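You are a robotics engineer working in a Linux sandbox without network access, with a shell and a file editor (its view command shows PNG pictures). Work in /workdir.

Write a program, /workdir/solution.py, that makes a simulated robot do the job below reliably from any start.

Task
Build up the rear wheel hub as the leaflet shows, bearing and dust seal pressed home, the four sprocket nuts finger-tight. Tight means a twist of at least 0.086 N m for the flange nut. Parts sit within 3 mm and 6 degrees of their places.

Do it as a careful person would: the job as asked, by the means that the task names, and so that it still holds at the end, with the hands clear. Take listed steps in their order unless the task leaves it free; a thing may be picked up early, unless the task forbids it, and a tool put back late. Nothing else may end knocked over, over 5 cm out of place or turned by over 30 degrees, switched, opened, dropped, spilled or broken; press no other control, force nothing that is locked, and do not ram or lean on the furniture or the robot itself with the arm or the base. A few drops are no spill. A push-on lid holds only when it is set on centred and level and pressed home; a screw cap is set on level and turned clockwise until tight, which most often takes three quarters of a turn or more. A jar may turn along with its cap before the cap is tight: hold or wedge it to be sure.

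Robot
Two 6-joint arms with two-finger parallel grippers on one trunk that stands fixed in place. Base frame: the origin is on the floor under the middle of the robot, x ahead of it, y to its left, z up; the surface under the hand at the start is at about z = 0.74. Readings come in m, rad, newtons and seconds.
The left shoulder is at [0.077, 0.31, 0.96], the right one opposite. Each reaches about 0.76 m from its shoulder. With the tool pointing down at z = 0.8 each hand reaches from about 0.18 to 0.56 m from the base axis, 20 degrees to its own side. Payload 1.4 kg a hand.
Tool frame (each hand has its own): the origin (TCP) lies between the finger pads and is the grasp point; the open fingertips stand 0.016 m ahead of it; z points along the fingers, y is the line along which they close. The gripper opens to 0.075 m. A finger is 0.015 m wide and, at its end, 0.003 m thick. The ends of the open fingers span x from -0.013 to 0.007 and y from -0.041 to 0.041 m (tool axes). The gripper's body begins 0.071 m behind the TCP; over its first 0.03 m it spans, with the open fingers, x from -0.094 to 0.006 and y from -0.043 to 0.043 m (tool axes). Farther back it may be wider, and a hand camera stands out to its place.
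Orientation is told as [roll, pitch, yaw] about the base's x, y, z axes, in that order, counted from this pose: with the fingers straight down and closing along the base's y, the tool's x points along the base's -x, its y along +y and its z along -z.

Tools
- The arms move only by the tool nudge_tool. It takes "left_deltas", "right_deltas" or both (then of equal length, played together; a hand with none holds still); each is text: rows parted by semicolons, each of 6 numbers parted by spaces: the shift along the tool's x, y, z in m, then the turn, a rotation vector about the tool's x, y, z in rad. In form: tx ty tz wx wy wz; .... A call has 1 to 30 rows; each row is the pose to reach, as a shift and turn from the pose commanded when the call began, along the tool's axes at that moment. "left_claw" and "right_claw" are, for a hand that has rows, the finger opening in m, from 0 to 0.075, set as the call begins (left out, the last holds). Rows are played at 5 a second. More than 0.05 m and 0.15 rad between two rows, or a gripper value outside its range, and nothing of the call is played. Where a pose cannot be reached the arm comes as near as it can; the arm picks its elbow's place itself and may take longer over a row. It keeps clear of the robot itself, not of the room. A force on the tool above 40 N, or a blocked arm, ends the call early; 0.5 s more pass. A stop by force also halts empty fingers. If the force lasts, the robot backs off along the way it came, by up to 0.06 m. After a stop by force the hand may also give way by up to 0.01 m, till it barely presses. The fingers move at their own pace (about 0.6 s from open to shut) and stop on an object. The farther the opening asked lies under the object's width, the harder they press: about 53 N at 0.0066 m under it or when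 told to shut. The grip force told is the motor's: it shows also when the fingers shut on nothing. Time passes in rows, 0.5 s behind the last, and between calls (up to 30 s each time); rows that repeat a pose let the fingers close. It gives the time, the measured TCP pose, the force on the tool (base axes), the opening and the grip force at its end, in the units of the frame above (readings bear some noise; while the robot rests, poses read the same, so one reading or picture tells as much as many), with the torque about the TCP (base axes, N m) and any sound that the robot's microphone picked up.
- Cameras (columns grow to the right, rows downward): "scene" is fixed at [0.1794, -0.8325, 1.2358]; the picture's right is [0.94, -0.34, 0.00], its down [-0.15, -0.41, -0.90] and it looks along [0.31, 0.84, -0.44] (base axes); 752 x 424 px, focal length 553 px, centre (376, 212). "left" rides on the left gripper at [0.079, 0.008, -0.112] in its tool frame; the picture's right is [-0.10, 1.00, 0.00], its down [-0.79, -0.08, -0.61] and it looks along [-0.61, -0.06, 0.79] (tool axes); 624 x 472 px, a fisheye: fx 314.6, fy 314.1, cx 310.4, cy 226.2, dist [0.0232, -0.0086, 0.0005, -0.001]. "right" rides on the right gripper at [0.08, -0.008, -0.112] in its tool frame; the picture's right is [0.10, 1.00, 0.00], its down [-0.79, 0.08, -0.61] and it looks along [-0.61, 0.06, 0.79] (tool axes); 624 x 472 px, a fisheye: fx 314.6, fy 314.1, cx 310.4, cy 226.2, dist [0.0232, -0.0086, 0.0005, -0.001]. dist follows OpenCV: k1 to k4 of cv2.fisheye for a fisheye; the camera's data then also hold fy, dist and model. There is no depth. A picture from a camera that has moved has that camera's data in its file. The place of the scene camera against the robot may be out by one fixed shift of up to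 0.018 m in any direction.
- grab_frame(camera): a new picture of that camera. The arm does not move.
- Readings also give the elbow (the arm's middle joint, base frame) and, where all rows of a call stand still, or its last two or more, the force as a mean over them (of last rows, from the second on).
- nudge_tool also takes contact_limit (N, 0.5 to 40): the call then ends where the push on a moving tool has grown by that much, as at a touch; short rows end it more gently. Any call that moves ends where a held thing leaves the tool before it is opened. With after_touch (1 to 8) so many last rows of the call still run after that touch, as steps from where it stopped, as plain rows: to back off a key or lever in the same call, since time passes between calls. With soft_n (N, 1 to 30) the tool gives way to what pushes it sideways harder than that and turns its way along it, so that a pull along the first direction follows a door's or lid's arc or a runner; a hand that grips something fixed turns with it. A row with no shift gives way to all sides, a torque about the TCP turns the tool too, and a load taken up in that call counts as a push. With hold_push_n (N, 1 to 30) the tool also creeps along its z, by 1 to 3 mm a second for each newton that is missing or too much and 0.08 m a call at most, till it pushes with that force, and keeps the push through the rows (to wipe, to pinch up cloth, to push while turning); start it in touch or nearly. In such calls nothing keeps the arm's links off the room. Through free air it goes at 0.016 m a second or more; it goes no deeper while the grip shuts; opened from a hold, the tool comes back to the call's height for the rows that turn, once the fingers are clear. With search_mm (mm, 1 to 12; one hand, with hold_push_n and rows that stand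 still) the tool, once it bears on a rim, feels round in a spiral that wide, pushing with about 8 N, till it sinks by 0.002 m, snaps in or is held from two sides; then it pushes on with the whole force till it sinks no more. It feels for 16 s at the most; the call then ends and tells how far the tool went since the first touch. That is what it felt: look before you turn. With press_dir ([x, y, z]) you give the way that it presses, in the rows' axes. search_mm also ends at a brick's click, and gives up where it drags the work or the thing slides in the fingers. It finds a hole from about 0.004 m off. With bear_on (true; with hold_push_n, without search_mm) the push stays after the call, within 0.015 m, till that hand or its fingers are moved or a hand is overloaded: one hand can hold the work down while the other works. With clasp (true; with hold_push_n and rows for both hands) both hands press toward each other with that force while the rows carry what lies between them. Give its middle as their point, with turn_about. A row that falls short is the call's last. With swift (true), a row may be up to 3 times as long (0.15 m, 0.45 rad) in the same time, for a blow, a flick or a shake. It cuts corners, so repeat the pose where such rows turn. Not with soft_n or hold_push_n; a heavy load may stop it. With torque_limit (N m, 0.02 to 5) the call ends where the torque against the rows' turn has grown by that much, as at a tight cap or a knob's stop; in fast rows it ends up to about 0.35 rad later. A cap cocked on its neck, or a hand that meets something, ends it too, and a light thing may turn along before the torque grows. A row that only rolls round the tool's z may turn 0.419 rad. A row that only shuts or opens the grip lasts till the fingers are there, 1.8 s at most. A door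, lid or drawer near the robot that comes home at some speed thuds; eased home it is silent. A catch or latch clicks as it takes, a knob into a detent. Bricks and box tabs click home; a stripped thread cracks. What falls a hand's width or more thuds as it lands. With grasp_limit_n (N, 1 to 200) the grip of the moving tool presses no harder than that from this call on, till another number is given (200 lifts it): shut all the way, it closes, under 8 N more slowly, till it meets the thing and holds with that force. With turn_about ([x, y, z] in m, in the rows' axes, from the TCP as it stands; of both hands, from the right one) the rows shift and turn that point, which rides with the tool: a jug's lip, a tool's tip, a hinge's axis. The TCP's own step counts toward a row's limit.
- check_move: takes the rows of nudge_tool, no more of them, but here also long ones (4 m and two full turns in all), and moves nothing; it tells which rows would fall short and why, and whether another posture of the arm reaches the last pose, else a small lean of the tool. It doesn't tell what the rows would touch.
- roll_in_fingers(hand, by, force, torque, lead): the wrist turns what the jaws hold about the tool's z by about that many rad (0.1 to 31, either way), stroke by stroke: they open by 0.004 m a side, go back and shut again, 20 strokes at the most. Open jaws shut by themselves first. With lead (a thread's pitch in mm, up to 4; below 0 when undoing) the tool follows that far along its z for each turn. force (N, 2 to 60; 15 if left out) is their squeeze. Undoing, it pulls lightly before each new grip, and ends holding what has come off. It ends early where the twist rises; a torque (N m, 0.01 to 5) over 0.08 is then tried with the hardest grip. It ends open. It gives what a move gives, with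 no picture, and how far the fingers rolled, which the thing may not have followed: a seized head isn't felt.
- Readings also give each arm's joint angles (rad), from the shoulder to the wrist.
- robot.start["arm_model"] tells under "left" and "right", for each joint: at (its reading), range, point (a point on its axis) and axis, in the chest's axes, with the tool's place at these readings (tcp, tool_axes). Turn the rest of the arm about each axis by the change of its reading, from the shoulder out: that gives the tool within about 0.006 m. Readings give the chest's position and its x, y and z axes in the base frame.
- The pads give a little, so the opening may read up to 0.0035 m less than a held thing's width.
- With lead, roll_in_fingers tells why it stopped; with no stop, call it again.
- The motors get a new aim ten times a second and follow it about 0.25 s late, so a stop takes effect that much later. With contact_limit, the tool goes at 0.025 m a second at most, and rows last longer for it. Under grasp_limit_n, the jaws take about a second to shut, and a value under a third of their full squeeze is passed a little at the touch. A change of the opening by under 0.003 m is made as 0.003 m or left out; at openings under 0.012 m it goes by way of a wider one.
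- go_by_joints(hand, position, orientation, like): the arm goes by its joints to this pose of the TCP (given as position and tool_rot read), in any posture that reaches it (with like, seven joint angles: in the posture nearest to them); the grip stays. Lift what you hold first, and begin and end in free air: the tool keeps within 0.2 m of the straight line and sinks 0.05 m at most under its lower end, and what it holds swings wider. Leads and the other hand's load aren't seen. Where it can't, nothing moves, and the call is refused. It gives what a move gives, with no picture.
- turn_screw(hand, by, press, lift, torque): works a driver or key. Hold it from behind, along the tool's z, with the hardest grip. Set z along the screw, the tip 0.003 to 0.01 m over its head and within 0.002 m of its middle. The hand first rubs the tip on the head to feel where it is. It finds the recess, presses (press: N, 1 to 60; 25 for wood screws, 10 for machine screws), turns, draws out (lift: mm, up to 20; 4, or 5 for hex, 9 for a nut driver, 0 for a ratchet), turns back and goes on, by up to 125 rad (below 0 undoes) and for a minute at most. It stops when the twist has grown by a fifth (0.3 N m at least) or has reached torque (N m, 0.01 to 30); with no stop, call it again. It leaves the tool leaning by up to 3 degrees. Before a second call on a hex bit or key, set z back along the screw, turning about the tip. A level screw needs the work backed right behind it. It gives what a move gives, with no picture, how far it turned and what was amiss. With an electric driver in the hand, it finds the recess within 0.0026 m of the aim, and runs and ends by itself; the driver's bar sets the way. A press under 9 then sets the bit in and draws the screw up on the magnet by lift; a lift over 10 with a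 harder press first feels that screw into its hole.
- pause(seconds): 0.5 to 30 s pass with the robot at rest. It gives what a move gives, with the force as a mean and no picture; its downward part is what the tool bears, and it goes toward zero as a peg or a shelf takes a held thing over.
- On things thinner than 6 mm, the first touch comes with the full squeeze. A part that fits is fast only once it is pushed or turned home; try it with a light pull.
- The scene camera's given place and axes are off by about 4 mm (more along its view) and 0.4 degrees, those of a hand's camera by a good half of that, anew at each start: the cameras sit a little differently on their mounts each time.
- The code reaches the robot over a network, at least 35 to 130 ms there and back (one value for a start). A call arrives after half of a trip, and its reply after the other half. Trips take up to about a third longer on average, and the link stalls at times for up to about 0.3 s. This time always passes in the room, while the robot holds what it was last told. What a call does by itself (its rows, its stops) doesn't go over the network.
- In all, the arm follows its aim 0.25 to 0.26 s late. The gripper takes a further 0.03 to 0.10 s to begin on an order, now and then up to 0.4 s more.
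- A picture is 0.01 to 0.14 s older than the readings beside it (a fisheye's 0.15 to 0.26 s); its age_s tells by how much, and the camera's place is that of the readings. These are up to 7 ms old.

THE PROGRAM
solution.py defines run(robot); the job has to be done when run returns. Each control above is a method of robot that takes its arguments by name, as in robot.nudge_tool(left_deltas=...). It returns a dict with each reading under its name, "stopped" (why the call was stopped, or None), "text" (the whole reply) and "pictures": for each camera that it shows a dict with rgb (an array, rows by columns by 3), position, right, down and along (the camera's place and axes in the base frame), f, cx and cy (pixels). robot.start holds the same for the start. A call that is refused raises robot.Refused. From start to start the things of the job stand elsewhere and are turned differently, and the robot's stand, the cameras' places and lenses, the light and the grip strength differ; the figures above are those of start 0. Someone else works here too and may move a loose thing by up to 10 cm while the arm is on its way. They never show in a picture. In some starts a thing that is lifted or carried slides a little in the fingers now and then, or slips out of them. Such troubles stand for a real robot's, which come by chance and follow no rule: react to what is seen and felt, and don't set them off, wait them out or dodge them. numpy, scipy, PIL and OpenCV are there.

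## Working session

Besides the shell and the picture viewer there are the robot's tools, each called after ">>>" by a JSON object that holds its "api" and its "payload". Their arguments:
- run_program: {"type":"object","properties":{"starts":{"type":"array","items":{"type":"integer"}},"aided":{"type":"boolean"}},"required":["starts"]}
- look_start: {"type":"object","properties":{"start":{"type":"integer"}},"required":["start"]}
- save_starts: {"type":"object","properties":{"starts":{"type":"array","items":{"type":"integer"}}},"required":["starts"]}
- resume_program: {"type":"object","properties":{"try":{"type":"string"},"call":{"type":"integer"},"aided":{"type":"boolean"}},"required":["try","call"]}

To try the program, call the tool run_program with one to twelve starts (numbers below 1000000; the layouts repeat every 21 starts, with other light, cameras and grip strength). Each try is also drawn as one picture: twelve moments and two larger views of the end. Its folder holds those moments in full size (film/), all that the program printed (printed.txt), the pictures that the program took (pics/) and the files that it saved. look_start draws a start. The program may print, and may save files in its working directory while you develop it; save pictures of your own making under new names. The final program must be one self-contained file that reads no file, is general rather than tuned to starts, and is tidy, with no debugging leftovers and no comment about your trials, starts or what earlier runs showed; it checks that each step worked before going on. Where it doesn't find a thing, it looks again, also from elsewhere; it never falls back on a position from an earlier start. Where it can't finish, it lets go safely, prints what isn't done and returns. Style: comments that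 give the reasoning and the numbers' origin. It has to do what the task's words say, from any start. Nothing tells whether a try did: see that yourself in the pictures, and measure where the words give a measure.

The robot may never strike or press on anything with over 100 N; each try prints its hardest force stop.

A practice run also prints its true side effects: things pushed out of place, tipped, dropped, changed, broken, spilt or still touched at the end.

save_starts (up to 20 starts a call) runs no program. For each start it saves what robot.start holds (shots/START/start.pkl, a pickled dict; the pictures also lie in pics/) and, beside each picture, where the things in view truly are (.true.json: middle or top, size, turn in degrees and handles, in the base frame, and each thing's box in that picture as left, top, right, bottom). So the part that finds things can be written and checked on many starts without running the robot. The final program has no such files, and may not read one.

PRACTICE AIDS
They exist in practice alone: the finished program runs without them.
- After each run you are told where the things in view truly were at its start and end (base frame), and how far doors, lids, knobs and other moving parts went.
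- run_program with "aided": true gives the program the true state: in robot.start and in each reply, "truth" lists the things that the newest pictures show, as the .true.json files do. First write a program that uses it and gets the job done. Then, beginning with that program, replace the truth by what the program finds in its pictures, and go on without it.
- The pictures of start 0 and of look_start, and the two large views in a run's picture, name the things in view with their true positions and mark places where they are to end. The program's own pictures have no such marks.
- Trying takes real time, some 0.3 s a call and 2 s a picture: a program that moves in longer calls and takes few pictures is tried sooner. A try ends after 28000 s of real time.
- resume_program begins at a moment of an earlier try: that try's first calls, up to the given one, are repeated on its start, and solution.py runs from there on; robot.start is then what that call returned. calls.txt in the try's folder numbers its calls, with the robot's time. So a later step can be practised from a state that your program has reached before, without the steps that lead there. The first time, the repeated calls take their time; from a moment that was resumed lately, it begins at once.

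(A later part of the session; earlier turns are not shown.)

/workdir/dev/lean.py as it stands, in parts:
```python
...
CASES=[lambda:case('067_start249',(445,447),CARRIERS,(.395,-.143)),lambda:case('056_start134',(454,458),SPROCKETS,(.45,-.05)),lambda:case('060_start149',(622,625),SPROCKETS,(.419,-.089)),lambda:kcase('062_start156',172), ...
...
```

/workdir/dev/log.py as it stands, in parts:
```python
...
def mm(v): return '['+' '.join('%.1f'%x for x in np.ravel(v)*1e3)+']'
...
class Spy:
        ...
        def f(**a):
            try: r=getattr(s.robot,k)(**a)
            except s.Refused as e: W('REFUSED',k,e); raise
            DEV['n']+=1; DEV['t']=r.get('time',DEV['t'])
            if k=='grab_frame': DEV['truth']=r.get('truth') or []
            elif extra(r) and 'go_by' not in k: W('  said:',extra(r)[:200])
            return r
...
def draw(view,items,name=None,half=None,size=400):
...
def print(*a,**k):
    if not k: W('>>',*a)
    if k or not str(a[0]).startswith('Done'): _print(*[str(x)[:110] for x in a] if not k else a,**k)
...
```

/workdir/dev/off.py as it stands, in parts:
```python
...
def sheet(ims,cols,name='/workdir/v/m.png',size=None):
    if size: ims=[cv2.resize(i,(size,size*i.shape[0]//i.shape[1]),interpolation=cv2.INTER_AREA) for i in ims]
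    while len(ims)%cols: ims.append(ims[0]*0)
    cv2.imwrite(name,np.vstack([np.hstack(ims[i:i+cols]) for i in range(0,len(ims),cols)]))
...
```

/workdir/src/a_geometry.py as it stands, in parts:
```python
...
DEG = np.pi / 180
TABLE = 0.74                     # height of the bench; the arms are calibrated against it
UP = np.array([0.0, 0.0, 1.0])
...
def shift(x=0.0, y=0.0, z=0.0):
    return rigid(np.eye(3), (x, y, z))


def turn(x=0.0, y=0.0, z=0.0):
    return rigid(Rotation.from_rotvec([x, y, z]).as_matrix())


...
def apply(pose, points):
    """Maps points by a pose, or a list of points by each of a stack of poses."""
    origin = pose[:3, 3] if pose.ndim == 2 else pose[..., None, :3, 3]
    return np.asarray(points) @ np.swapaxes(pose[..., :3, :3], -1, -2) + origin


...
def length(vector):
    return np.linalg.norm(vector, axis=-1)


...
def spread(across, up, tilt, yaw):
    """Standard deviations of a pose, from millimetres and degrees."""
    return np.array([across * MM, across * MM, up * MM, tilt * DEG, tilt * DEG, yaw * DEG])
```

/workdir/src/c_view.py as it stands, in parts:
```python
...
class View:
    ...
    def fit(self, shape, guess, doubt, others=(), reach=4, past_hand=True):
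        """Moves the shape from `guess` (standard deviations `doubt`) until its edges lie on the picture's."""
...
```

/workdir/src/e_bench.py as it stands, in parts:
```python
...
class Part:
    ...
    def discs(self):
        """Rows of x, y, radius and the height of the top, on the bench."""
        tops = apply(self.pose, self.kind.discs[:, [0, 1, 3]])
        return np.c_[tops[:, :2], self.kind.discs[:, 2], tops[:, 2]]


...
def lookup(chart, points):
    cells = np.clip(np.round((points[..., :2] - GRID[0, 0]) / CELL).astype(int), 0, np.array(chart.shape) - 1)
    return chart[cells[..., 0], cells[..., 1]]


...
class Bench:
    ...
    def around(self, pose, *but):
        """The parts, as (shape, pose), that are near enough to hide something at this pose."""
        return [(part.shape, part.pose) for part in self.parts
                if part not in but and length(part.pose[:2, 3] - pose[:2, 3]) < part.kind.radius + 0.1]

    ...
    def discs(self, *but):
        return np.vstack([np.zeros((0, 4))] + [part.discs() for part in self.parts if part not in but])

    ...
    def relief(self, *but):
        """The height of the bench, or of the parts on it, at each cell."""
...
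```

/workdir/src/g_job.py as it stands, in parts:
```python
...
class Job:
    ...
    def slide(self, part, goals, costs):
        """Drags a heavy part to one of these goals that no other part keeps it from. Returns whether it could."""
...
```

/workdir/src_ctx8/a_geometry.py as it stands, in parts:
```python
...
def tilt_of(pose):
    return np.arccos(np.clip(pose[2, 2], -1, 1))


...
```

```bash
cd /workdir && cat src/g_job.py | sed -n 420,790p
```

```text
        """Looks at the base from above this pose of the tool on it. The two arms see it some millimetres apart."""
        pose = self.use(hand).climb(self.base.pose @ pose, self.bench.skyline() + 0.02)[-1]
        hand.travel(pose, opening, rest=4)
        view = hand.look()
        self.see_base(view, 25)
        return view

    def fitting(self, kind, places, hands, leans):
        """A function that plans how a part of this kind gets from each of some poses to above one of these places."""
        hovering = shift(z=(SEATS[kind].rim + HOVER) * MM) @ (ALL_TURNS if kind is NUTS else kind.likenesses())
        goals = np.concatenate([self.base.pose @ place @ hovering for place in places])
        return lambda part, starts: self.plans(hands, part, starts, goals, leans=leans)

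    def fetch(self, kind, places, hands, leans):
        """Takes a part for one of these places on the base. Returns the hand, and the place as the part has it."""
        for _ in range(7):
            # One that sits askew on the hub comes off first, and is stood on the bench to be taken level.
            loose, onward = self.find(kind), self.fitting(kind, places, hands, leans)
            loose = [part for part in loose if part.level > TABLE] or loose
            plans = [onward(part, part.pose[None])[0] for part in loose if part.kind is kind and part.level == TABLE]
            plan = min(plans, key=lambda plan: plan.cost, default=None)
            if plan and plan.cost < 1.0:
                LOG("fetch", plan)
                goal = inverse(self.base.pose) @ plan.goal
                self.visit(plan.hand, goal @ plan.grasp, SHUT)
                plan.hand.take(plan.part, plan.grasp, plan.width)
                return plan.hand, goal @ shift(z=-(SEATS[kind].rim + HOVER) * MM)
            self.set_aside(min(loose, key=lambda part: length(part.pose[:2, 3] - self.site)), onward)
        raise Setback(f"no way to bring the {kind.name}")

    def gauge(self, hand, place, pixels=5, view=None):
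        """From one view: the held part's shift and turn from its place."""
        view = view or hand.look()
        held = hand.see_held(view, *self.bench.around(self.base.pose))
        self.see_base(view, pixels, (hand.part.shape, held.pose))
        miss = offset(np.eye(4), inverse(self.base.pose @ place) @ held.pose)
        LOG("gauge", miss, held, view, hand)
        # A nut that meets its stud off centre may pivot between the fingertips.
        if hand.part.kind is NUTS and held.match < DOUBTFUL + 0.05:
            raise Setback("the nut has turned in the fingers")
        return miss

    def land(self, hand, place, height, low):
        """Lets the held part down from one height over its place to another, bearing lightly on what it meets."""
        hand.creep(shift(z=low - height) @ hand.pose())
        hand.bear(2.5)
        return self.gauge(hand, place)

    def touch_off(self, hand, place):
        """A picture gives a small part's range poorly. Resting it on the rim, whose height is known, mends that."""
        seat = SEATS[hand.part.kind]
        hand.arrive(self.base.pose @ place @ shift(z=(seat.rim + HOVER + 2) * MM) @ inverse(hand.grip)
                    @ shift(y=seat.aside * MM))
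        miss = self.land(hand, place, self.gauge(hand, place)[2], (seat.rim - 3) * MM)
        excess, ray = miss[2] - seat.rim * MM, hand.grip[:3, 3] - hand.mount()[:3, 3]
        LOG("touch", excess / MM)
        if abs(excess) < 5 * MM and abs(length(miss[:2]) - seat.aside * MM) < 3.5 * MM:
            hand.grip = shift(*ray * excess / -(hand.pose()[2, :3] @ ray)) @ hand.grip

    def line_up(self, hand, place):
        """Brings the held part over a place. Friction scatters the arrivals by a millimetre, so it takes a few."""
        kind = hand.part.kind
        hover, keyed = (SEATS[kind].rim + HOVER) * MM, kind.turns and kind is not NUTS
        for tolerance in np.array([0.6, 0.7, 0.8, 1.0, 1.2, 1.5, 2, 3]) * MM:
            hand.arrive(self.base.pose @ place @ shift(z=hover) @ inverse(hand.grip))
            miss = self.gauge(hand, place)
            if length(miss[:2]) + keyed * abs(miss[5]) * 0.02 < tolerance and abs(miss[2] - hover) < 4 * MM:
                return miss
        raise Setback(f"the {kind.name} doesn't line up")

    def lower(self, hand, place):
        """Lets the held part down until it is seen to have gone into its place."""
        kind, seat = hand.part.kind, SEATS[hand.part.kind]
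        if seat.aside:
            self.touch_off(hand, place)
        drift = np.zeros(2)
        for dither in DITHER:
            target = place @ shift(*dither - drift)
            above = self.line_up(hand, target)
            below = self.land(hand, target, above[2], seat.low * MM)
            if below[2] < seat.inside * MM and length(below[:2] + dither - drift) < seat.astray * MM:
                return
            # The soft arm slips sideways as it lands, and does so alike the next time.
            drift += 0.7 * (np.clip(below[:2] - above[:2], -2.5 * MM, 2.5 * MM) - drift)
        raise Setback(f"the {kind.name} doesn't go in")

    def put_in(self, hand, place):
        """Brings the held part to its place and lets go of it there."""
        seat = SEATS[hand.part.kind]
        self.gauge(hand, place, 25, hand.carry_over(self.base.pose @ place @ shift(z=(seat.rim + HOVER) * MM)))
        try:
            self.lower(hand, place)
        except Setback:
            # What slips out of the fingers this near its place is first looked for in it.
            if not hand.slipped():
                raise
        hand.part.fitted = True
        self.pending = self.latest = hand.part, place
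        hand.let_go(self.base.pose @ place @ shift(z=seat.home * MM))
        hand.rise()

    # -- getting parts home

    def height_of(self, view):
        """How far above home the part that was last put in sits; None, if it doesn't show."""
        part, place = self.pending
        home, others = self.base.pose @ place @ shift(z=SEATS[part.kind].home * MM), self.bench.around(part.pose, part)
        yaws, doubt = (NUTS.yaws(), spread(0.4, 2, 1.5, 10)) if part.kind is NUTS else ([0], spread(0.4, 2, 1.5, 1))
        fits = [view.fit(part.shape, home @ upright((0, 0, lift * MM), yaw), doubt, others)
                for lift in np.arange(0, SEATS[part.kind].rim - SEATS[part.kind].home + 2, 2.5) for yaw in yaws]
        fit = best_fit(fits)
        height = (inverse(home) @ fit.pose)[2, 3]
        LOG("height", part, height, fit, view)
        if fit.match > SEATS[part.kind].match:
            part.pose = fit.pose
            return height
        return None

    def check(self, hand, pose):
        """The height of the part last put in, seen from above this pose of the tool; if need be from other sides."""
        for roll in (0, 0.7, -0.7):
            if roll == 0 or hand.slack(self.base.pose @ shift(z=0.03) @ pose @ turn(z=roll)) > 0.05:
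                height = self.height_of(self.visit(hand, pose @ turn(z=roll), SHUT))
                if height is not None:
                    return height
        return self.miss_pending()

    def miss_pending(self):
        (part, _), self.pending = self.pending, None
        self.bench.lose(part)
        raise Setback(f"the {part.kind.name} isn't in its place")

    def pressing(self, top, kind):
        """The hand, and its pose in the base's frame, that set the fingertips most upright on this point of it."""
        # An arm that reaches far is too soft for a push fit: it is stopped as blocked at some 30 N.
        hands = [self.nearest_hand(self.base.pose[:2, 3])] if kind in (BEARINGS, SEALS) else self.hands
        poses = np.array([top @ spin @ tool_pose((0, 0, 0), 0, lean) @ shift(z=-TIPS)
                          for lean in LEANS[:7] for spin in ALL_TURNS[::12 if kind is DAMPERS else 1]])
        costs = np.array([hand.effort(shift(z=0.02) @ self.base.pose @ poses, PRESSES[kind][0], 0.015, *self.fitted())
                          + 3 * length(poses[:, :2, 2]) + 0.3 * hand.parked() for hand in hands])
        if np.isinf(costs.min()):
            raise Setback("no way to press")
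        side, best = np.unravel_index(costs.argmin(), costs.shape)
        return hands[side], poses[best]

    def press(self, part, hand, pose, opening, forces, proud=0.0):
        """Presses with the tool at this pose on the base, harder and harder until the part snaps.

        The part may stand higher than that by `proud`. Returns how far above the pose the tool stays.
        """
        hand.travel(shift(z=proud + 0.015) @ self.base.pose @ pose, opening, rest=0)
        hand.arrive(shift(z=proud + 8 * MM) @ self.base.pose @ pose)
        hand.creep(shift(z=-2 * MM) @ self.base.pose @ pose)
        for force in forces:
            stop = hand.bear(*np.atleast_1d(force))
            LOG("press", str(np.round(force)), part.fast, offset(self.base.pose @ pose, hand.pose()))
            if stop or part.fast:
                break
        hand.bear(2)
        view = hand.look()
        self.see_base(view, 10)
        height = apply(inverse(self.base.pose) @ view.tool, (0, 0, TIPS))[2] - apply(pose, (0, 0, TIPS))[2]
        LOG("tips", height / MM)
        hand.bear(0)
        hand.rise()
        return height

    def seat(self, kind, places):
        """Puts a part of this kind into one of these places, and sees that it is home."""
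        if not self.pending:
            self.put_in(*self.fetch(kind, places, self.hands, kind.leans[:4 if kind is SEALS else 6]))
        part, place = self.pending
        opening, forces = PRESSES[kind]
        top = place @ shift(z=SEATS[kind].home * MM + part.shape.height)
        hand, pose = self.pressing(top, kind)
        felt = np.inf
        for attempt in range(4):
            if kind is DAMPERS:
                # Black in a dark pocket shows its height poorly, and it may hang on a rib: it is pushed and felt for.
                self.visit(hand, pose, SHUT)
                felt = self.press(part, hand, pose, opening, np.multiply(forces, 1 + attempt / 2), 0.02)
                if felt < -6 * MM:
                    self.miss_pending()
                home = felt < 2.5 * MM
                part.pose = self.base.pose @ place @ shift(z=SEATS[kind].home * MM + (0 if home else felt))
            else:
                # A picture gives a small part's height only to 3 mm; the fingertips that have pressed on it do better.
                # A push fit stands only 1 mm proud before it is pressed: its snap tells, or else the hardest push.
                height = self.check(hand, pose)
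                fast = kind not in (BEARINGS, SEALS) or part.fast or attempt > 1 and felt < 3.5 * MM
                home = fast and (height < 3 * MM or felt < 3.5 * MM)
                if not home and attempt < 3:
                    felt = height + self.press(part, hand, shift(z=height) @ pose, opening, forces)
            if home:
                part.fast, self.pending = True, None
                return part
        part.fitted, part.jammed, part.level, self.pending = False, True, part.pose[2, 3] + MM, None
        raise Setback(f"the {kind.name} doesn't sit right, and has to come out again")

    def fit_tube(self):
        # Someone may have moved the hub again. While it is empty, it can be drawn back.
        if not self.pending and (not self.base.fitted or length(self.base.pose[:2, 3] - self.site) > 0.03):
            self.base.fitted = False
            self.draw_hub_near()
        self.seat(TUBES, [np.eye(4)])

    def fit_damper(self):
        filled = [part.pose[:2, 3] for part in self.bench.all(DAMPERS) if part.fitted]
        self.seat(DAMPERS, [place for place in POCKETS
                            if all(length((self.base.pose @ place)[:2, 3] - at) > 0.02 for at in filled)])

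    def fit_carrier(self, kind=CARRIERS):
        self.base = self.seat(kind, [np.eye(4)])
        self.base.level = TABLE + SEATS[CARRIERS].home * MM

    def fit_sprocket(self):
        self.seat(SPROCKETS, [np.eye(4)])
        self.base.shape = CROWN

    def fit_nut(self, stud):
        """Sets a nut on a stud and runs it down, a third of a turn a stroke."""
        hand, at, home = self.nearest_hand(self.base.pose[:2, 3]), (self.base.pose @ stud)[:3, 3], SEATS[NUTS].home * MM
        # A stroke is centred on the middle of the wrist's roll. There the arm reaches least far, and may have to lean.
        ahead = heading(at - SHOULDERS[hand.side])
        lean = next((lean for lean in LEANS[:3] if hand.slack(tool_pose(at + 0.075 * UP, ahead, lean)) > 0.1), LEANS[3])
        start = stud @ turn(z=ahead + STROKE / 2 - yaw_of(self.base.pose))
        if not self.pending:
            self.fetch(NUTS, [stud], [hand], (lean,))
            self.put_in(hand, start @ turn(z=-heading(-inverse(hand.grip)[:3, 0])))
        grasp = tool_pose((0, 0, home + 5.5 * MM), 0, lean) @ shift(z=-TIPS)

        def swept(share):
            """The tool's pose when so much of a stroke is done."""
            return self.base.pose @ start @ upright((0, 0, max(height - share * PITCH / 3, 0)), -share * STROKE) @ grasp

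        height = self.check(hand, start @ grasp)
        hand.travel(shift(z=0.02) @ swept(0), NUT_CLAW, rest=0)
        hand.arrive(swept(0))
        trim = np.zeros(3)
        for count in range(1, 31):
            tight = self.twist(hand, swept)
            if not 9.5 * MM < hand.opening() < 18 * MM:
                raise Setback("the fingers miss the nut")
            if tight:
                hand.work_jaws(NUT_CLAW)
                hand.rise()
                if self.check(hand, start @ grasp) > 3.5 * MM:
                    raise Setback("the nut is tight before it is down")
                self.pending = None
                return
            height -= PITCH / 3
            back = [hand.solve(shift(*trim * min(2 - 2 * share, 1)) @ swept(share))
                    for share in np.r_[np.linspace(1, 0, 17)[1:], 0]]
            hand.move([hand.aim] * 2 + hand.through(back, 0.02), NUT_CLAW)
            # Friction and sag leave the way back some millimetres short, alike each time.
            trim = np.clip(trim + 0.5 * offset(hand.pose(), swept(0))[:3], -5 * MM, 5 * MM)
            LOG("stroke", count, height, offset(swept(0), hand.pose()))
            if count % 3 == 0:
                view = hand.look()
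                self.see_base(view, 15)
                height = self.height_of(view) or height
        raise Setback("the nut doesn't run down")

    @staticmethod
    def twist(hand, swept):
        """One stroke with the fingers shut. Returns whether the nut has become tight."""
        shares = np.r_[np.linspace(0, 1, 17)[1:], 1]
        path = [hand.aim] * 3 + hand.through([hand.solve(swept(share)) for share in shares], 0.02)
        while hand.play(path, 0, torque_limit=0.15):
            # The roll joint gives 0.1 rad per N m and has 0.1 N m of friction, so a lag of 0.033 rad is a twist of over
            # 0.2 N m: more than twice what the job asks for.
            here = hand.pose()
            for angle in np.arange(1, 13) * 0.025:
                hand.move([hand.solve(here @ turn(z=angle))] * 2, 0)
                LOG("lag", angle, (hand.aim - hand.joints())[5], hand.readings[hand.side + "_wrist_torque"][2])
                if (hand.aim - hand.joints())[5] > 0.033:
                    return True
            done = offset(hand.pose(), swept(0))[5] / STROKE
            path = hand.through([hand.solve(swept(share)) for share in shares if share > done], 0.02)
        return False

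    def secure_bearing(self):
        """A jolt through the carrier can pop the bearing. Rocking the carrier under pressure mostly works it home.

        Otherwise the carrier comes off, with all that is on it, for the bearing to be pressed by itself.
        """
        (hub,), (bearing,), opening = self.bench.all(HUBS), self.bench.all(BEARINGS), PRESSES[SEALS][0]
        for _ in range(3):
            if not bearing.fast and self.base is not hub:
                hand, pose = self.pressing(shift(z=SEATS[SEALS].home * MM + SEAL.height), SEALS)
                self.visit(hand, pose, SHUT)
                self.press(bearing, hand, pose, opening, ROCKING)
        if not bearing.fast and self.base is not hub:
            self.bench.unite(self.base)
            self.base = hub
        if not bearing.fast and not self.pending:
            while (unit := self.find(UNITS)[0]).level > TABLE:
                self.set_aside(unit, self.fitting(UNITS, [np.eye(4)], self.hands, UNITS.leans))
            self.pending = bearing, np.eye(4)
        if self.pending and self.pending[0] is bearing:
            self.seat(BEARINGS, [np.eye(4)])
        if self.base is hub:
            self.fit_carrier(UNITS)
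        if not bearing.fast:
            raise Setback("the bearing has come loose again")

    # -- carrying on after setbacks

    def recover(self):
        """Frees the hands (a part that is still held is stood on the bench), and looks for what got lost."""
        for hand in self.hands:
            part = hand.part
            if part and (hand.slipped() or (hand.pose() @ hand.grip)[2, 3] < TABLE + 0.015):
                self.bench.lose(hand.let_go(hand.pose() @ hand.grip))
            elif part:
                hand.rise()
                costs, goals = self.spots(part)
                costs += hand.effort(goals @ inverse(hand.grip), hand.width + 0.01, 0.02)
                # If no free place is within reach, it goes back to where it was taken from.
                hand.set_down(goals[costs.argmin()] if np.isfinite(costs).any() else part.pose)
                # It may not have gone in because it isn't what it was taken for, or not that way up.
                self.bench.lose(part)
            elif hand.readings[hand.side + "_grip_force"] > 3:
                hand.work_jaws(hand.opening() + GAP)
            hand.rise()
        if not self.base_seen:
            # From 0.35 m the search in one picture covers the 0.1 m by which someone may have moved it.
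            place = self.base.pose[:3, 3]
            self.see_base(self.use(self.nearest_hand(place[:2])).look_at(place, (0.35, 0.42, 0.3)), 25)
        self.look_for_lost()

    def persevere(self, step):
        """Does a step, with fresh tries after setbacks. Returns whether it got done."""
        for hand in self.hands:
            hand.tried = []
        for _ in range(TRIES):
            try:
                self.recover()
                step()
                return True
            except (Setback, self.refusal, ValueError) as setback:
                # A misleading picture can leave nothing to choose from, or nothing to solve: that is a setback too.
                LOG("error", setback)
                print("Setback:", setback)
        return False

    def withdraw(self):
        for hand in self.hands:
            hand.park()

    def steps(self):
        """The leaflet's steps, in its order."""
        centre = [np.eye(4)]
        return ([("finding the parts", self.get_bearings), ("drawing the hub near", self.draw_hub_near),
                 ("distance tube", self.fit_tube), ("bearing", lambda: self.seat(BEARINGS, centre))]
                + [(f"damper {number}", self.fit_damper) for number in (1, 2, 3, 4)]
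                + [("carrier", self.fit_carrier), ("sprocket", self.fit_sprocket)]
                + [(f"nut {number}", functools.partial(self.fit_nut, stud)) for number, stud in enumerate(CROSSWISE, 1)]
                + [("dust seal", lambda: self.seat(SEALS, centre)), ("bearing still fast", self.secure_bearing),
                   ("collar", lambda: self.seat(COLLARS, centre)), ("bearing fast at the end", self.secure_bearing)])


def run(robot):
    job = Job(robot)
    left = job.steps()
    while left and job.persevere(left[0][1]):
        print("Done:", left.pop(0)[0])
    job.persevere(job.withdraw)
    print("Not done: " + ", ".join(name for name, _ in left) if left else "The hub is built up.")
```

```bash
cd /workdir && cat src/c_view.py; cat dev/off.py
```

```text
# ---------------------------------------------------------------- pictures and the fitting of shapes to them

SIGHT_STEPS = np.r_[np.arange(1.2, 20, 1.0), np.arange(20, 130, 2.0)] * MM
# The circles of hub and carrier match at any turn, and one edge of a rib is easily taken for the other. So a fit
# is started at each of these turns.
QUARTER_TURN = np.arange(-42, 43, 6) * DEG


def camera_pose(picture):
    left, _, right = np.linalg.svd(np.c_[picture["right"], picture["down"], picture["along"]])
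    return rigid(left @ right, picture["position"])


def crowding(pixels, normals, extent):
    """How many edges run together at each point of one, as the circles on a face do that is seen edge-on."""
    apart = (pixels @ (1, 1j) - (pixels @ (1, 1j))[:, None]) / (normals @ (1, 1j))[:, None]
    near = np.exp(-(apart.real / 1.5) ** 2 - (apart.imag / 5) ** 2) * (normals @ normals.T) ** 2
    return np.maximum(near @ extent / (5 * np.sqrt(np.pi)), 1)


class Fit:
    """Where a shape was found, what the picture alone tells of that, and how well its edges matched."""

    def __init__(self, pose, weight, match, extent):
        self.pose, self.weight, self.match, self.extent = pose, weight, match, extent


def best_fit(fits):
    return max(fits, key=lambda fit: fit.match)


def recent(method):
    """A property that is kept only for the last few views, to save memory."""
    return property(functools.lru_cache(maxsize=4)(method))


class View:
    """A picture of a hand's fisheye camera, taken at the joint readings `joints`."""

    def __init__(self, picture, arm, joints, opening):
        self.rgb, self.arm, self.joints, self.opening = picture["rgb"], arm, joints, opening
        self.focal = np.array([picture["f"], picture["fy"]])
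        self.centre = np.array([picture["cx"], picture["cy"]])
        self.bend = np.r_[np.asarray(picture["dist"])[::-1], 1]
        self.locate()

    def locate(self):
        """Takes up the arm's newest calibration."""
        self.tool = self.arm.true_pose(self.joints)
        self.camera = self.tool @ self.arm.mount()
        self.eye, self.to_camera = self.camera[:3, 3], inverse(self.camera)

    @recent
    def image(self):
        return cv2.GaussianBlur(self.rgb.astype(np.float32), (0, 0), 0.6)

    @recent
    def grain(self):
        """The picture's gradients as complex numbers, squared so that they don't tell which side is the brighter."""
        blurred = cv2.GaussianBlur(self.image, (0, 0), 1.2)
        slope = (cv2.Sobel(blurred, -1, 1, 0) + 1j * cv2.Sobel(blurred, -1, 0, 1)) / 8
        slope = np.take_along_axis(slope, abs(slope).argmax(axis=2)[..., None], 2)[..., 0]
        return (slope ** 2 / (abs(slope) ** 2 + 4)).astype(np.complex64)

    def colours(self):
        """Masks of the materials. Tones are logarithms counted from the bench's wood, which cancels light and cast."""
        red, green, blue = np.moveaxis(np.log(self.image + 4), -1, 0)
        tone, warmth = np.dstack([red - green, blue - green, green]), (red - blue) * (green > 3.5)
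        wood = np.median(tone[warmth >= 0.75 * np.percentile(warmth, 85)], axis=0)
        red, blue, light = np.moveaxis(tone - wood, -1, 0)
        plain = (blue - red > 0.22) & (red > -0.45)
        return {"wood": (abs(red) < 0.07) & (abs(blue) < 0.09), "plain": plain,
                "black": plain & (light < -0.25), "grey": plain & (light > -0.45),
                "brass": (blue < -0.1) & (blue + red < -0.15) & (red > -0.3), "red": red > 0.35, "green": red < -0.45}

    def past_hand(self):
        """A mask of the pixels that show something else than the hand and the lens's dark corners."""
        rows, columns = self.rgb.shape[:2]
        pixels = np.stack(np.meshgrid(np.arange(4, columns, 8), np.arange(4, rows, 8)), -1)
        blind = self.behind_hand(self.eye + self.rays(pixels.reshape(-1, 2))).reshape(pixels.shape[:2])
        blind |= length((pixels - self.centre) / self.focal) > 1.05
        blind = cv2.dilate(np.uint8(blind), np.ones((3, 3)))
        return cv2.resize(blind, (columns, rows), interpolation=cv2.INTER_NEAREST) == 0

    def project(self, points):
        points = apply(self.to_camera, points)
        aside = length(points[..., :2]) + 1e-12
        angle = np.arctan2(aside, points[..., 2])
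        scale = angle * np.polyval(self.bend, np.minimum(angle, 1.5) ** 2) / aside
        return points[..., :2] * scale[..., None] * self.focal + self.centre

    def rays(self, pixels):
        flat = (pixels - self.centre) / self.focal
        angle = bent = length(flat) + 1e-12
        for _ in range(4):
            angle = bent / np.polyval(self.bend, angle ** 2)
        rays = np.concatenate([flat * (np.sin(angle) / bent)[..., None], np.cos(angle)[..., None]], -1)
        return rays @ self.camera[:3, :3].T

    def in_frame(self, pixels, margin=5):
        return np.all((pixels > margin) & (pixels < np.array(self.rgb.shape[1::-1]) - 1 - margin), axis=-1)

    def shows(self, colour, points):
        """The share of these points that show in this colour."""
        pixels = np.float32(self.project(points))[None]
        return cv2.remap(np.uint8(self.colours[colour]), pixels, None, cv2.INTER_NEAREST).mean()

    def hidden(self, points, things):
        """Which points lie behind any of the (shape, pose) pairs."""
        toward = self.eye - points
        sight = points[:, None] + (toward / length(toward)[:, None])[:, None] * SIGHT_STEPS[:, None]
        hidden = np.zeros(len(points), bool)
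        for shape, pose in things:
            hidden |= shape.contains(apply(inverse(pose), sight)).any(axis=1)
        return hidden

    def behind_hand(self, points):
        toward = self.eye - points
        # The hand lies between 0.06 and 0.2 m from its camera.
        ranges = np.minimum(np.arange(0.06, 0.2, 1.5 * MM), length(toward)[:, None] - MM)
        sight = self.eye - (toward / length(toward)[:, None])[:, None] * ranges[..., None]
        return gripper(self.opening).contains(apply(inverse(self.tool), sight)).any(axis=1)

    def seen_edges(self, shape, pose, others, past_hand=True):
        """The shape's edges, in its own frame, that nothing hides."""
        edges = shape.outline(apply(inverse(pose), self.eye))
        edges = edges[self.in_frame(self.project(apply(pose, edges[:, :3])))]
        points = apply(pose, edges[:, :3])
        hidden = self.hidden(points, [(shape, pose), *others])
        return edges[~(hidden | self.behind_hand(points))] if past_hand else edges[~hidden]

    def trace(self, edges, pose):
        """Points, pixels, the unit normals there and the pixels that each point stands for."""
        points = apply(pose, edges[:, :3])
        pixels = self.project(points)
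        along = self.project(points + edges[:, 3:] @ pose[:3, :3].T * 0.1) - pixels
        extent = length(along) + 1e-9
        return points, pixels, along[:, ::-1] * [-1, 1] / extent[:, None], extent * 10

    def nearest_edges(self, pixels, normals, reach):
        """How far along each normal the likeliest step in colour lies, and its contrast."""
        steps = np.arange(-reach - 1, reach + 1.01, 0.5)
        image, colours = self.image, 0
        for aside in (-1, 0, 1):
            spots = (pixels + aside * normals[:, ::-1] * [-1, 1])[:, None] + normals[:, None] * steps[:, None]
            colours = colours + cv2.remap(image, spots.astype(np.float32), None, cv2.INTER_CUBIC) / 3
        slope = length(colours[:, 2:] - colours[:, :-2])
        before, here, after, steps = slope[:, :-2], slope[:, 1:-1], slope[:, 2:], steps[2:-2]
        merit = np.where((here >= before) & (here > after), np.sqrt(here) * np.exp(-(steps / reach) ** 2), 0)
        best = np.arange(len(merit)), merit.argmax(axis=1)
        peak = 0.25 * (before[best] - after[best]) / np.minimum(before[best] - 2 * here[best] + after[best], -1e-6)
        brightness = colours[:, 2:-2][best].mean(axis=1)
        return steps[best[1]] + np.clip(peak, -0.5, 0.5), (merit[best] > 0) * here[best] / (3 + 0.03 * brightness)

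    def fit(self, shape, guess, doubt, others=(), reach=4, past_hand=True):
        """Moves the shape from `guess` (standard deviations `doubt`) until its edges lie on the picture's."""
        pose, prior = guess, np.diag(1 / doubt ** 2)
        reaches = [r for r in (12, 9, 7, 5, 4, 3) if r <= reach] + [2.5, 2, 2, 1.5, 1.5]
        for count, reach in enumerate(reaches):
            if count in (0, len(reaches) - 3):
                edges = self.seen_edges(shape, pose, others, past_hand)
            if len(edges) < 8:
                return Fit(guess, np.zeros((6, 6)), 0.0, 0.0)
            points, pixels, normals, extent = self.trace(edges, pose)
            miss, contrast = self.nearest_edges(pixels, normals, reach)
            slopes = np.stack([dot(self.project(points + 1e-5 * axis) - pixels, normals) for axis in np.eye(3)], 1)
            slopes /= 1e-5
            jacobian = np.c_[slopes, np.cross(points - pose[:3, 3], slopes)]
            # An edge is good to a quarter of a pixel over stretches of 15 pixels: about one unit of weight a pixel.
            weights = extent * np.minimum(contrast, 1) / (1 + (miss / (0.3 * reach)) ** 2) * min(1, (2 / reach) ** 2)
            weight, pull = jacobian.T @ (jacobian * weights[:, None]), jacobian.T @ (weights * miss)
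            # Blur and chamfers blunt a part's apparent size by some 0.15 mm, and so the range that follows from it.
            ray = np.r_[pose[:3, 3] - self.eye, 0, 0, 0] * 0.15 * MM / shape.radius
            keep = np.eye(6) - np.outer(weight @ ray, ray) / (1 + ray @ weight @ ray)
            weight, pull = keep @ weight, keep @ pull
            pose = moved(pose, np.linalg.solve(weight + prior, pull - prior @ offset(guess, pose)))
        hits, extent = np.minimum(contrast, 1) * np.exp(-(miss / 0.8) ** 2), extent / crowding(pixels, normals, extent)
        return Fit(pose, weight, np.average(hits, weights=extent), extent.sum())

    def slide(self, shape, pose, radius, others=(), past_hand=True):
        """The pose swung about the camera, by up to `radius` pixels, to where its edges match best."""
        edges = self.seen_edges(shape, pose, others, past_hand)
        if len(edges) < 8:
            return pose
        points, pixels, normals, extent = self.trace(edges, pose)
        field, score = np.pad(self.grain, radius), 0
        for (u, v), normal, size in zip(np.round(pixels).astype(int), normals, extent):
            window = field[v:v + 2 * radius + 1, u:u + 2 * radius + 1]
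            score = score + size * (window * complex(normal[0], -normal[1]) ** 2).real
        best = np.array(np.unravel_index(score.argmax(), score.shape)[::-1]) - radius
        ray = points.mean(axis=0) - self.eye
        slopes = [self.project(self.eye + ray + 1e-5 * np.cross(axis, ray)) - self.project(self.eye + ray)
                  for axis in np.eye(3)]
        swing = np.linalg.pinv(np.transpose(slopes) / 1e-5, rcond=1e-3) @ best
        return shift(*self.eye) @ turn(*swing) @ shift(*-self.eye) @ pose

    def seek(self, shape, guess, pixels):
        """The best fit of hub or carrier within so many pixels of a guess that is poor in range, tilt and turn."""
        doubt = spread(20, 20, 4, 6)
        starts = [shift(*(guess[:3, 3] - self.eye) * share) @ guess for share in (-0.1, 0, 0.1)]
        rough = best_fit(self.fit(shape, self.slide(shape, start, pixels), doubt, reach=9) for start in starts)
        return best_fit(self.fit(shape, rough.pose @ turn(z=yaw), doubt, reach=5) for yaw in QUARTER_TURN)
import sys,glob,pickle,time; sys.path.insert(0,'/workdir/dev')
exec(''.join(open(f).read() for f in sorted(glob.glob('/workdir/src/[a-z]_*.py'))))
np.set_printoptions(precision=4,suppress=True,linewidth=200)
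class FakeArm:
    def __init__(s,cam,tool,side): s.cam,s.tool,s.side=cam,tool,side
    def true_pose(s,q): return s.tool
    def mount(s): return inverse(s.tool)@s.cam
def mkview(l,raw=False):
    cam,tool=l['raw'] if raw else (l['camera'],l['tool'])
    return View(dict(rgb=l['rgb'],f=l['focal'][0],fy=l['focal'][1],cx=l['centre'][0],cy=l['centre'][1],dist=l['bend'][:4][::-1]),FakeArm(cam,tool,l['side']),None,l['opening'])
def sheet(ims,cols,name='/workdir/v/m.png',size=None):
    if size: ims=[cv2.resize(i,(size,size*i.shape[0]//i.shape[1]),interpolation=cv2.INTER_AREA) for i in ims]
    while len(ims)%cols: ims.append(ims[0]*0)
    cv2.imwrite(name,np.vstack([np.hstack(ims[i:i+cols]) for i in range(0,len(ims),cols)]))
SURV=[0,1,2,3,4,5,6,7,8,9,13,19]
def surv(i): return pickle.load(open(f'/workdir/runs/028_start{i}/survey.pkl','rb'))
def truth_pose(t):
    T=upright((*t['centre'][:2],t['foot_top_z'][0]),t['yaw']*DEG)
    return T
_x=open('/workdir/dev/xlib.py').read(); exec(_x[_x.index('def draw('):_x.index('def look_pose')])
import json
def loadpic(f):
    p={k:(np.array(v) if isinstance(v,list) else v) for k,v in json.load(open(f[:-4]+'.json')).items()}; p['rgb']=cv2.imread(f)[...,::-1].copy(); return p
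def alltruth(i):
    out=[]
    for f in glob.glob(f'/workdir/shots/{i}/pics/*.true.json'):
        for t in json.load(open(f))['things']:
            if not any(t['name']==o['name'] and t['centre']==o['centre'] for o in out): out.append(t)
    return out
def rawarms(i):
    class FR: start=pickle.load(open(f'/workdir/shots/{i}/start.pkl','rb'))
    return {h:Arm(FR,h,dict(FR.start),lambda s:None) for h in SHOULDERS}
def rawview(arms,f,opening=.05):
    a=arms[f[:-4].split('_')[-1]]; p=loadpic(f); return View(p,a,a.joints(camera_pose(p)@inverse(a.given_mount)),opening)
def LOG(*a): pass
_x=open('/workdir/dev/log.py').read(); exec(_x[_x.index('import pickle'):_x.index('def LOG')]); 
class NoRobot:
    class Refused(Exception): pass
def kload(f):
    return load(f,NoRobot)
def ckjob(run,n):
    "the job at the last checkpoint before call n"
    best=None
    for l in open(f'/workdir/runs/{run}/log.txt'):
        if 'CHECKPOINT' in l and (best is None or int(l.split()[0][1:])<=n): best=int(l.split()[-1])
    return kload(f'/workdir/runs/{run}/ck{best:02d}.pkl')['job']
def pview(run,n,opening,job=None):
    "picture n of a run as a calibrated View"
    job=job or ckjob(run,n); f=picfile(run,n)
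    return rawview({h.side:h for h in job.hands},f,opening)
def picfile(run,n):
    calls=[int(l.split()[0]) for l in open(f'/workdir/runs/{run}/calls.txt') if 'grab_frame' in l]
    pics=sorted((f for f in glob.glob(f'/workdir/runs/{run}/pics/*.png') if not os.path.basename(f).startswith('000_')),key=lambda f:int(os.path.basename(f).split('_')[0]))
    return pics[calls.index(n)]
```

```bash
cd /workdir && cat src/a_geometry.py | sed -n 20,111p; cat > /tmp/l2.py <<'E'
import sys; args=sys.argv[1:]; sys.argv=sys.argv[:1]
exec(open('/workdir/dev/lean.py').read())
def leaned(b,kind,view,place,relief):
    out=[]
    mid=kind.shape.height/2
    tall=max((p for p in b.parts if length(p.pose[:2,3]-place)<p.kind.radius+kind.radius+0.06),key=lambda p:p.discs()[:,3].max())
    c=tall.pose[:2,3]; top=tall.discs()[:,3].max()
    for way in np.arange(12)*30*DEG:
        for tilt in (0.35,0.65,0.95):
            u=np.array([np.cos(way),np.sin(way)])
            R=turn(z=way)@turn(y=tilt)
            # foot on the bench
            hull=apply(R,kind.hull); z=TABLE-hull[:,2].min()
            # pushed out until it clears the relief
            body=apply(R,kind.shape.points[::5,:3])
            for r in np.arange(0.02,0.2,0.002):
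                P=body+(*(c+u*r),z)
                if (lookup(relief,P)-P[:,2]).max()<0.003: break
            pose=shift(*(c+u*r),z)@R
            if length(pose[:2,3]-place)>kind.radius+0.09: continue
            out.append((way,tilt,pose))
    return out
ims=[]
for i in map(int,args):
    job,b,views,K,place=CASES[i](); relief=b.relief(); t=time.time()
    G=leaned(b,K,views[0],place,relief); res=[]
    for way,tilt,pose in G:
        for vi,v in enumerate(views):
            oth=b.around(pose)
            s=v.slide(K.shape,pose,25,oth); f=v.fit(K.shape,s,spread(15,15,12,0.5),oth,reach=9)
            res.append((f.match,f.extent,way/DEG,tilt,vi,f.pose))
    res.sort(key=lambda r:-r[0]*min(r[1],300))
    print(i,K.name,len(G),'%.0fs'%(time.time()-t))
    for r in res[:5]: print('   %.2f %.0f way %.0f tilt %.2f v%d'%r[:5],mm(apply(r[5],K.shape.height/2*UP)),'t%.0f'%(tilt_of(r[5])/DEG))
    ims.append(draw(views[res[0][4]],[(K.shape,res[0][5])]))
sheet(ims,3,size=330)
E
python /tmp/l2.py 0 1 2 3 4 5
```

```text
import cv2
import numpy as np
from scipy.spatial.transform import Rotation

MM = 1e-3
DEG = np.pi / 180
TABLE = 0.74                     # height of the bench; the arms are calibrated against it
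UP = np.array([0.0, 0.0, 1.0])
DOWNWARD = np.diag([-1.0, 1.0, -1.0])    # the tool's axes at roll = pitch = yaw = 0


# ---------------------------------------------------------------- poses (4 x 4 matrices)

def rigid(rotation, position=(0, 0, 0)):
    pose = np.eye(4)
    pose[:3, :3], pose[:3, 3] = rotation, position
    return pose


def shift(x=0.0, y=0.0, z=0.0):
    return rigid(np.eye(3), (x, y, z))


def turn(x=0.0, y=0.0, z=0.0):
    return rigid(Rotation.from_rotvec([x, y, z]).as_matrix())


def upright(position, yaw=0.0):
    return shift(*position) @ turn(z=yaw)


def tool_pose(position, yaw, lean=0.0):
    """The fingers point down, swung forward by `lean` toward the heading `yaw`."""
    return upright(position, yaw) @ turn(y=-lean) @ rigid(DOWNWARD)


def inverse(pose):
    return np.linalg.inv(pose)


def apply(pose, points):
    """Maps points by a pose, or a list of points by each of a stack of poses."""
    origin = pose[:3, 3] if pose.ndim == 2 else pose[..., None, :3, 3]
    return np.asarray(points) @ np.swapaxes(pose[..., :3, :3], -1, -2) + origin


def moved(pose, step):
    """The pose shifted by step[:3] and turned about its own origin by step[3:], in outer axes."""
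    return rigid(turn(*step[3:])[:3, :3] @ pose[:3, :3], pose[:3, 3] + step[:3])


def offset(start, end):
    """The step with which `moved` takes start to end; also for stacks of poses."""
    rotation = end[..., :3, :3] @ np.swapaxes(start[..., :3, :3], -1, -2)
    return np.concatenate([end[..., :3, 3] - start[..., :3, 3], Rotation.from_matrix(rotation).as_rotvec()], -1)


def off_line(places, start, end):
    """How far places lie from the straight line between two points."""
    run = end - start
    along = np.clip(dot(places - start, run) / (dot(run, run) + 1e-9), 0, 1)
    return length(places - start - along[..., None] * run)


def heading(vector):
    return np.arctan2(vector[..., 1], vector[..., 0])


def yaw_of(pose):
    return heading(pose[..., :3, 0])


def levelled(pose, z):
    return upright((*pose[:2, 3], z), yaw_of(pose))


def wrapped(angle, period=2 * np.pi):
    return (angle + period / 2) % period - period / 2


def length(vector):
    return np.linalg.norm(vector, axis=-1)


def dot(first, second):
    return (first * second).sum(axis=-1)


def spread(across, up, tilt, yaw):
    """Standard deviations of a pose, from millimetres and degrees."""
    return np.array([across * MM, across * MM, up * MM, tilt * DEG, tilt * DEG, yaw * DEG])

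0 carrier 32 5s
   0.34 526 way 0 tilt 0.95 v0 [399.5 -96.5 798.2] t60
   0.34 625 way 30 tilt 0.65 v1 [406.4 -42.5 777.2] t41
   0.33 639 way 330 tilt 0.65 v0 [405.1 -86.1 794.8] t45
   0.32 456 way 120 tilt 0.65 v0 [351.0 -52.5 805.0] t43
   0.32 312 way 90 tilt 0.65 v0 [377.1 -35.9 783.7] t39
1 sprocket 31 3s
   0.35 337 way 180 tilt 0.65 v0 [291.4 -67.4 797.3] t41
   0.33 601 way 240 tilt 0.95 v1 [352.1 -76.6 802.7] t56
   0.33 439 way 180 tilt 0.95 v1 [329.6 -43.9 798.7] t60
   0.33 374 way 330 tilt 0.35 v1 [491.8 -114.3 791.0] t19
   0.33 382 way 120 tilt 0.65 v0 [350.1 9.2 790.1] t40
2 sprocket 36 4s
   0.36 756 way 150 tilt 0.95 v1 [373.2 -60.5 813.2] t59
   0.33 329 way 240 tilt 0.35 v1 [373.7 -216.6 780.0] t18
   0.32 768 way 120 tilt 0.65 v1 [382.6 -17.4 792.3] t41
   0.32 720 way 150 tilt 0.65 v1 [367.9 -44.9 787.6] t43
   0.30 444 way 210 tilt 0.65 v1 [349.7 -144.5 808.3] t37
3 sprocket 35 3s
   0.33 443 way 330 tilt 0.65 v1 [431.9 -94.5 789.6] t38
   0.29 327 way 330 tilt 0.35 v1 [463.0 -113.4 760.0] t28
   0.28 634 way 210 tilt 0.95 v0 [331.7 -80.6 808.3] t59
   0.27 1010 way 270 tilt 0.95 v0 [362.2 -108.6 814.0] t62
   0.27 393 way 180 tilt 0.95 v1 [301.6 -64.8 798.2] t51
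4 sprocket 36 3s
   0.33 361 way 180 tilt 0.65 v0 [313.0 -30.9 783.4] t44
   0.31 466 way 180 tilt 0.95 v0 [315.7 -38.8 803.9] t56
   0.30 641 way 300 tilt 0.65 v0 [414.8 -124.1 785.5] t34
   0.29 548 way 240 tilt 0.95 v1 [353.8 -84.1 802.7] t58
   0.28 704 way 210 tilt 0.35 v0 [273.8 -91.1 768.6] t25
5 sprocket 36 3s
   0.30 438 way 180 tilt 0.65 v0 [307.7 -30.2 778.5] t39
   0.30 522 way 300 tilt 0.65 v1 [413.2 -119.3 782.6] t39
   0.29 711 way 300 tilt 0.95 v0 [409.0 -86.1 792.4] t54
   0.28 551 way 240 tilt 0.65 v0 [317.8 -103.7 782.2] t36
   0.28 424 way 300 tilt 0.65 v0 [412.2 -116.9 788.9] t38
```

```bash
cd /workdir && cat > /tmp/l3.py <<'E'
import sys; args=sys.argv[1:]; sys.argv=sys.argv[:1]
exec(open('/workdir/dev/lean.py').read())
ims=[]
for i in (0,4):
    job,b,views,K,place=CASES[i]()
    print([(p.kind.name,mm(p.pose[:3,3])) for p in b.parts if length(p.pose[:2,3]-place)<.2], [mm(v.eye) for v in views])
    ims+=[v.rgb[...,::-1] for v in views]
sheet(ims,2,size=520)
E
python /tmp/l3.py; grep -i -A3 "carrier" runs/067_start249/printed.txt | tail -8 | cut -c1-300; ls runs/067_start249 | head -30
```

```text
[('hub', '[373.3 -79.9 741.1]'), ('tube', '[373.2 -79.8 758.3]'), ('bearing', '[373.7 -79.8 790.9]'), ('damper', '[405.7 -99.0 778.9]'), ('damper', '[354.3 -112.1 779.2]'), ('damper', '[341.3 -60.6 779.2]'), ('damper', '[392.7 -47.6 779.0]')] ['[364.5 -222.8 1025.1]', '[313.9 -111.6 1024.9]']
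[('collar', '[337.8 100.9 739.7]'), ('hub', '[373.3 -36.0 740.2]'), ('carrier', '[373.5 -35.4 786.1]')] ['[380.5 -135.3 1025.7]', '[311.0 -39.8 1024.9]']
Setback: no carrier lies on the bench
Setback: no carrier lies on the bench
Setback: no carrier lies on the bench
Setback: no carrier lies on the bench
Setback: no carrier lies on the bench
Setback: no carrier lies on the bench
Setback: no carrier lies on the bench
Not done: carrier t=3686
arrive.txt
calls.txt
ck01.pkl
ck02.pkl
ck03.pkl
ck04.pkl
ck05.pkl
ck06.pkl
ck07.pkl
ck08.pkl
d
film
film.png
k
log.txt
pics
printed.txt
solution.py
```

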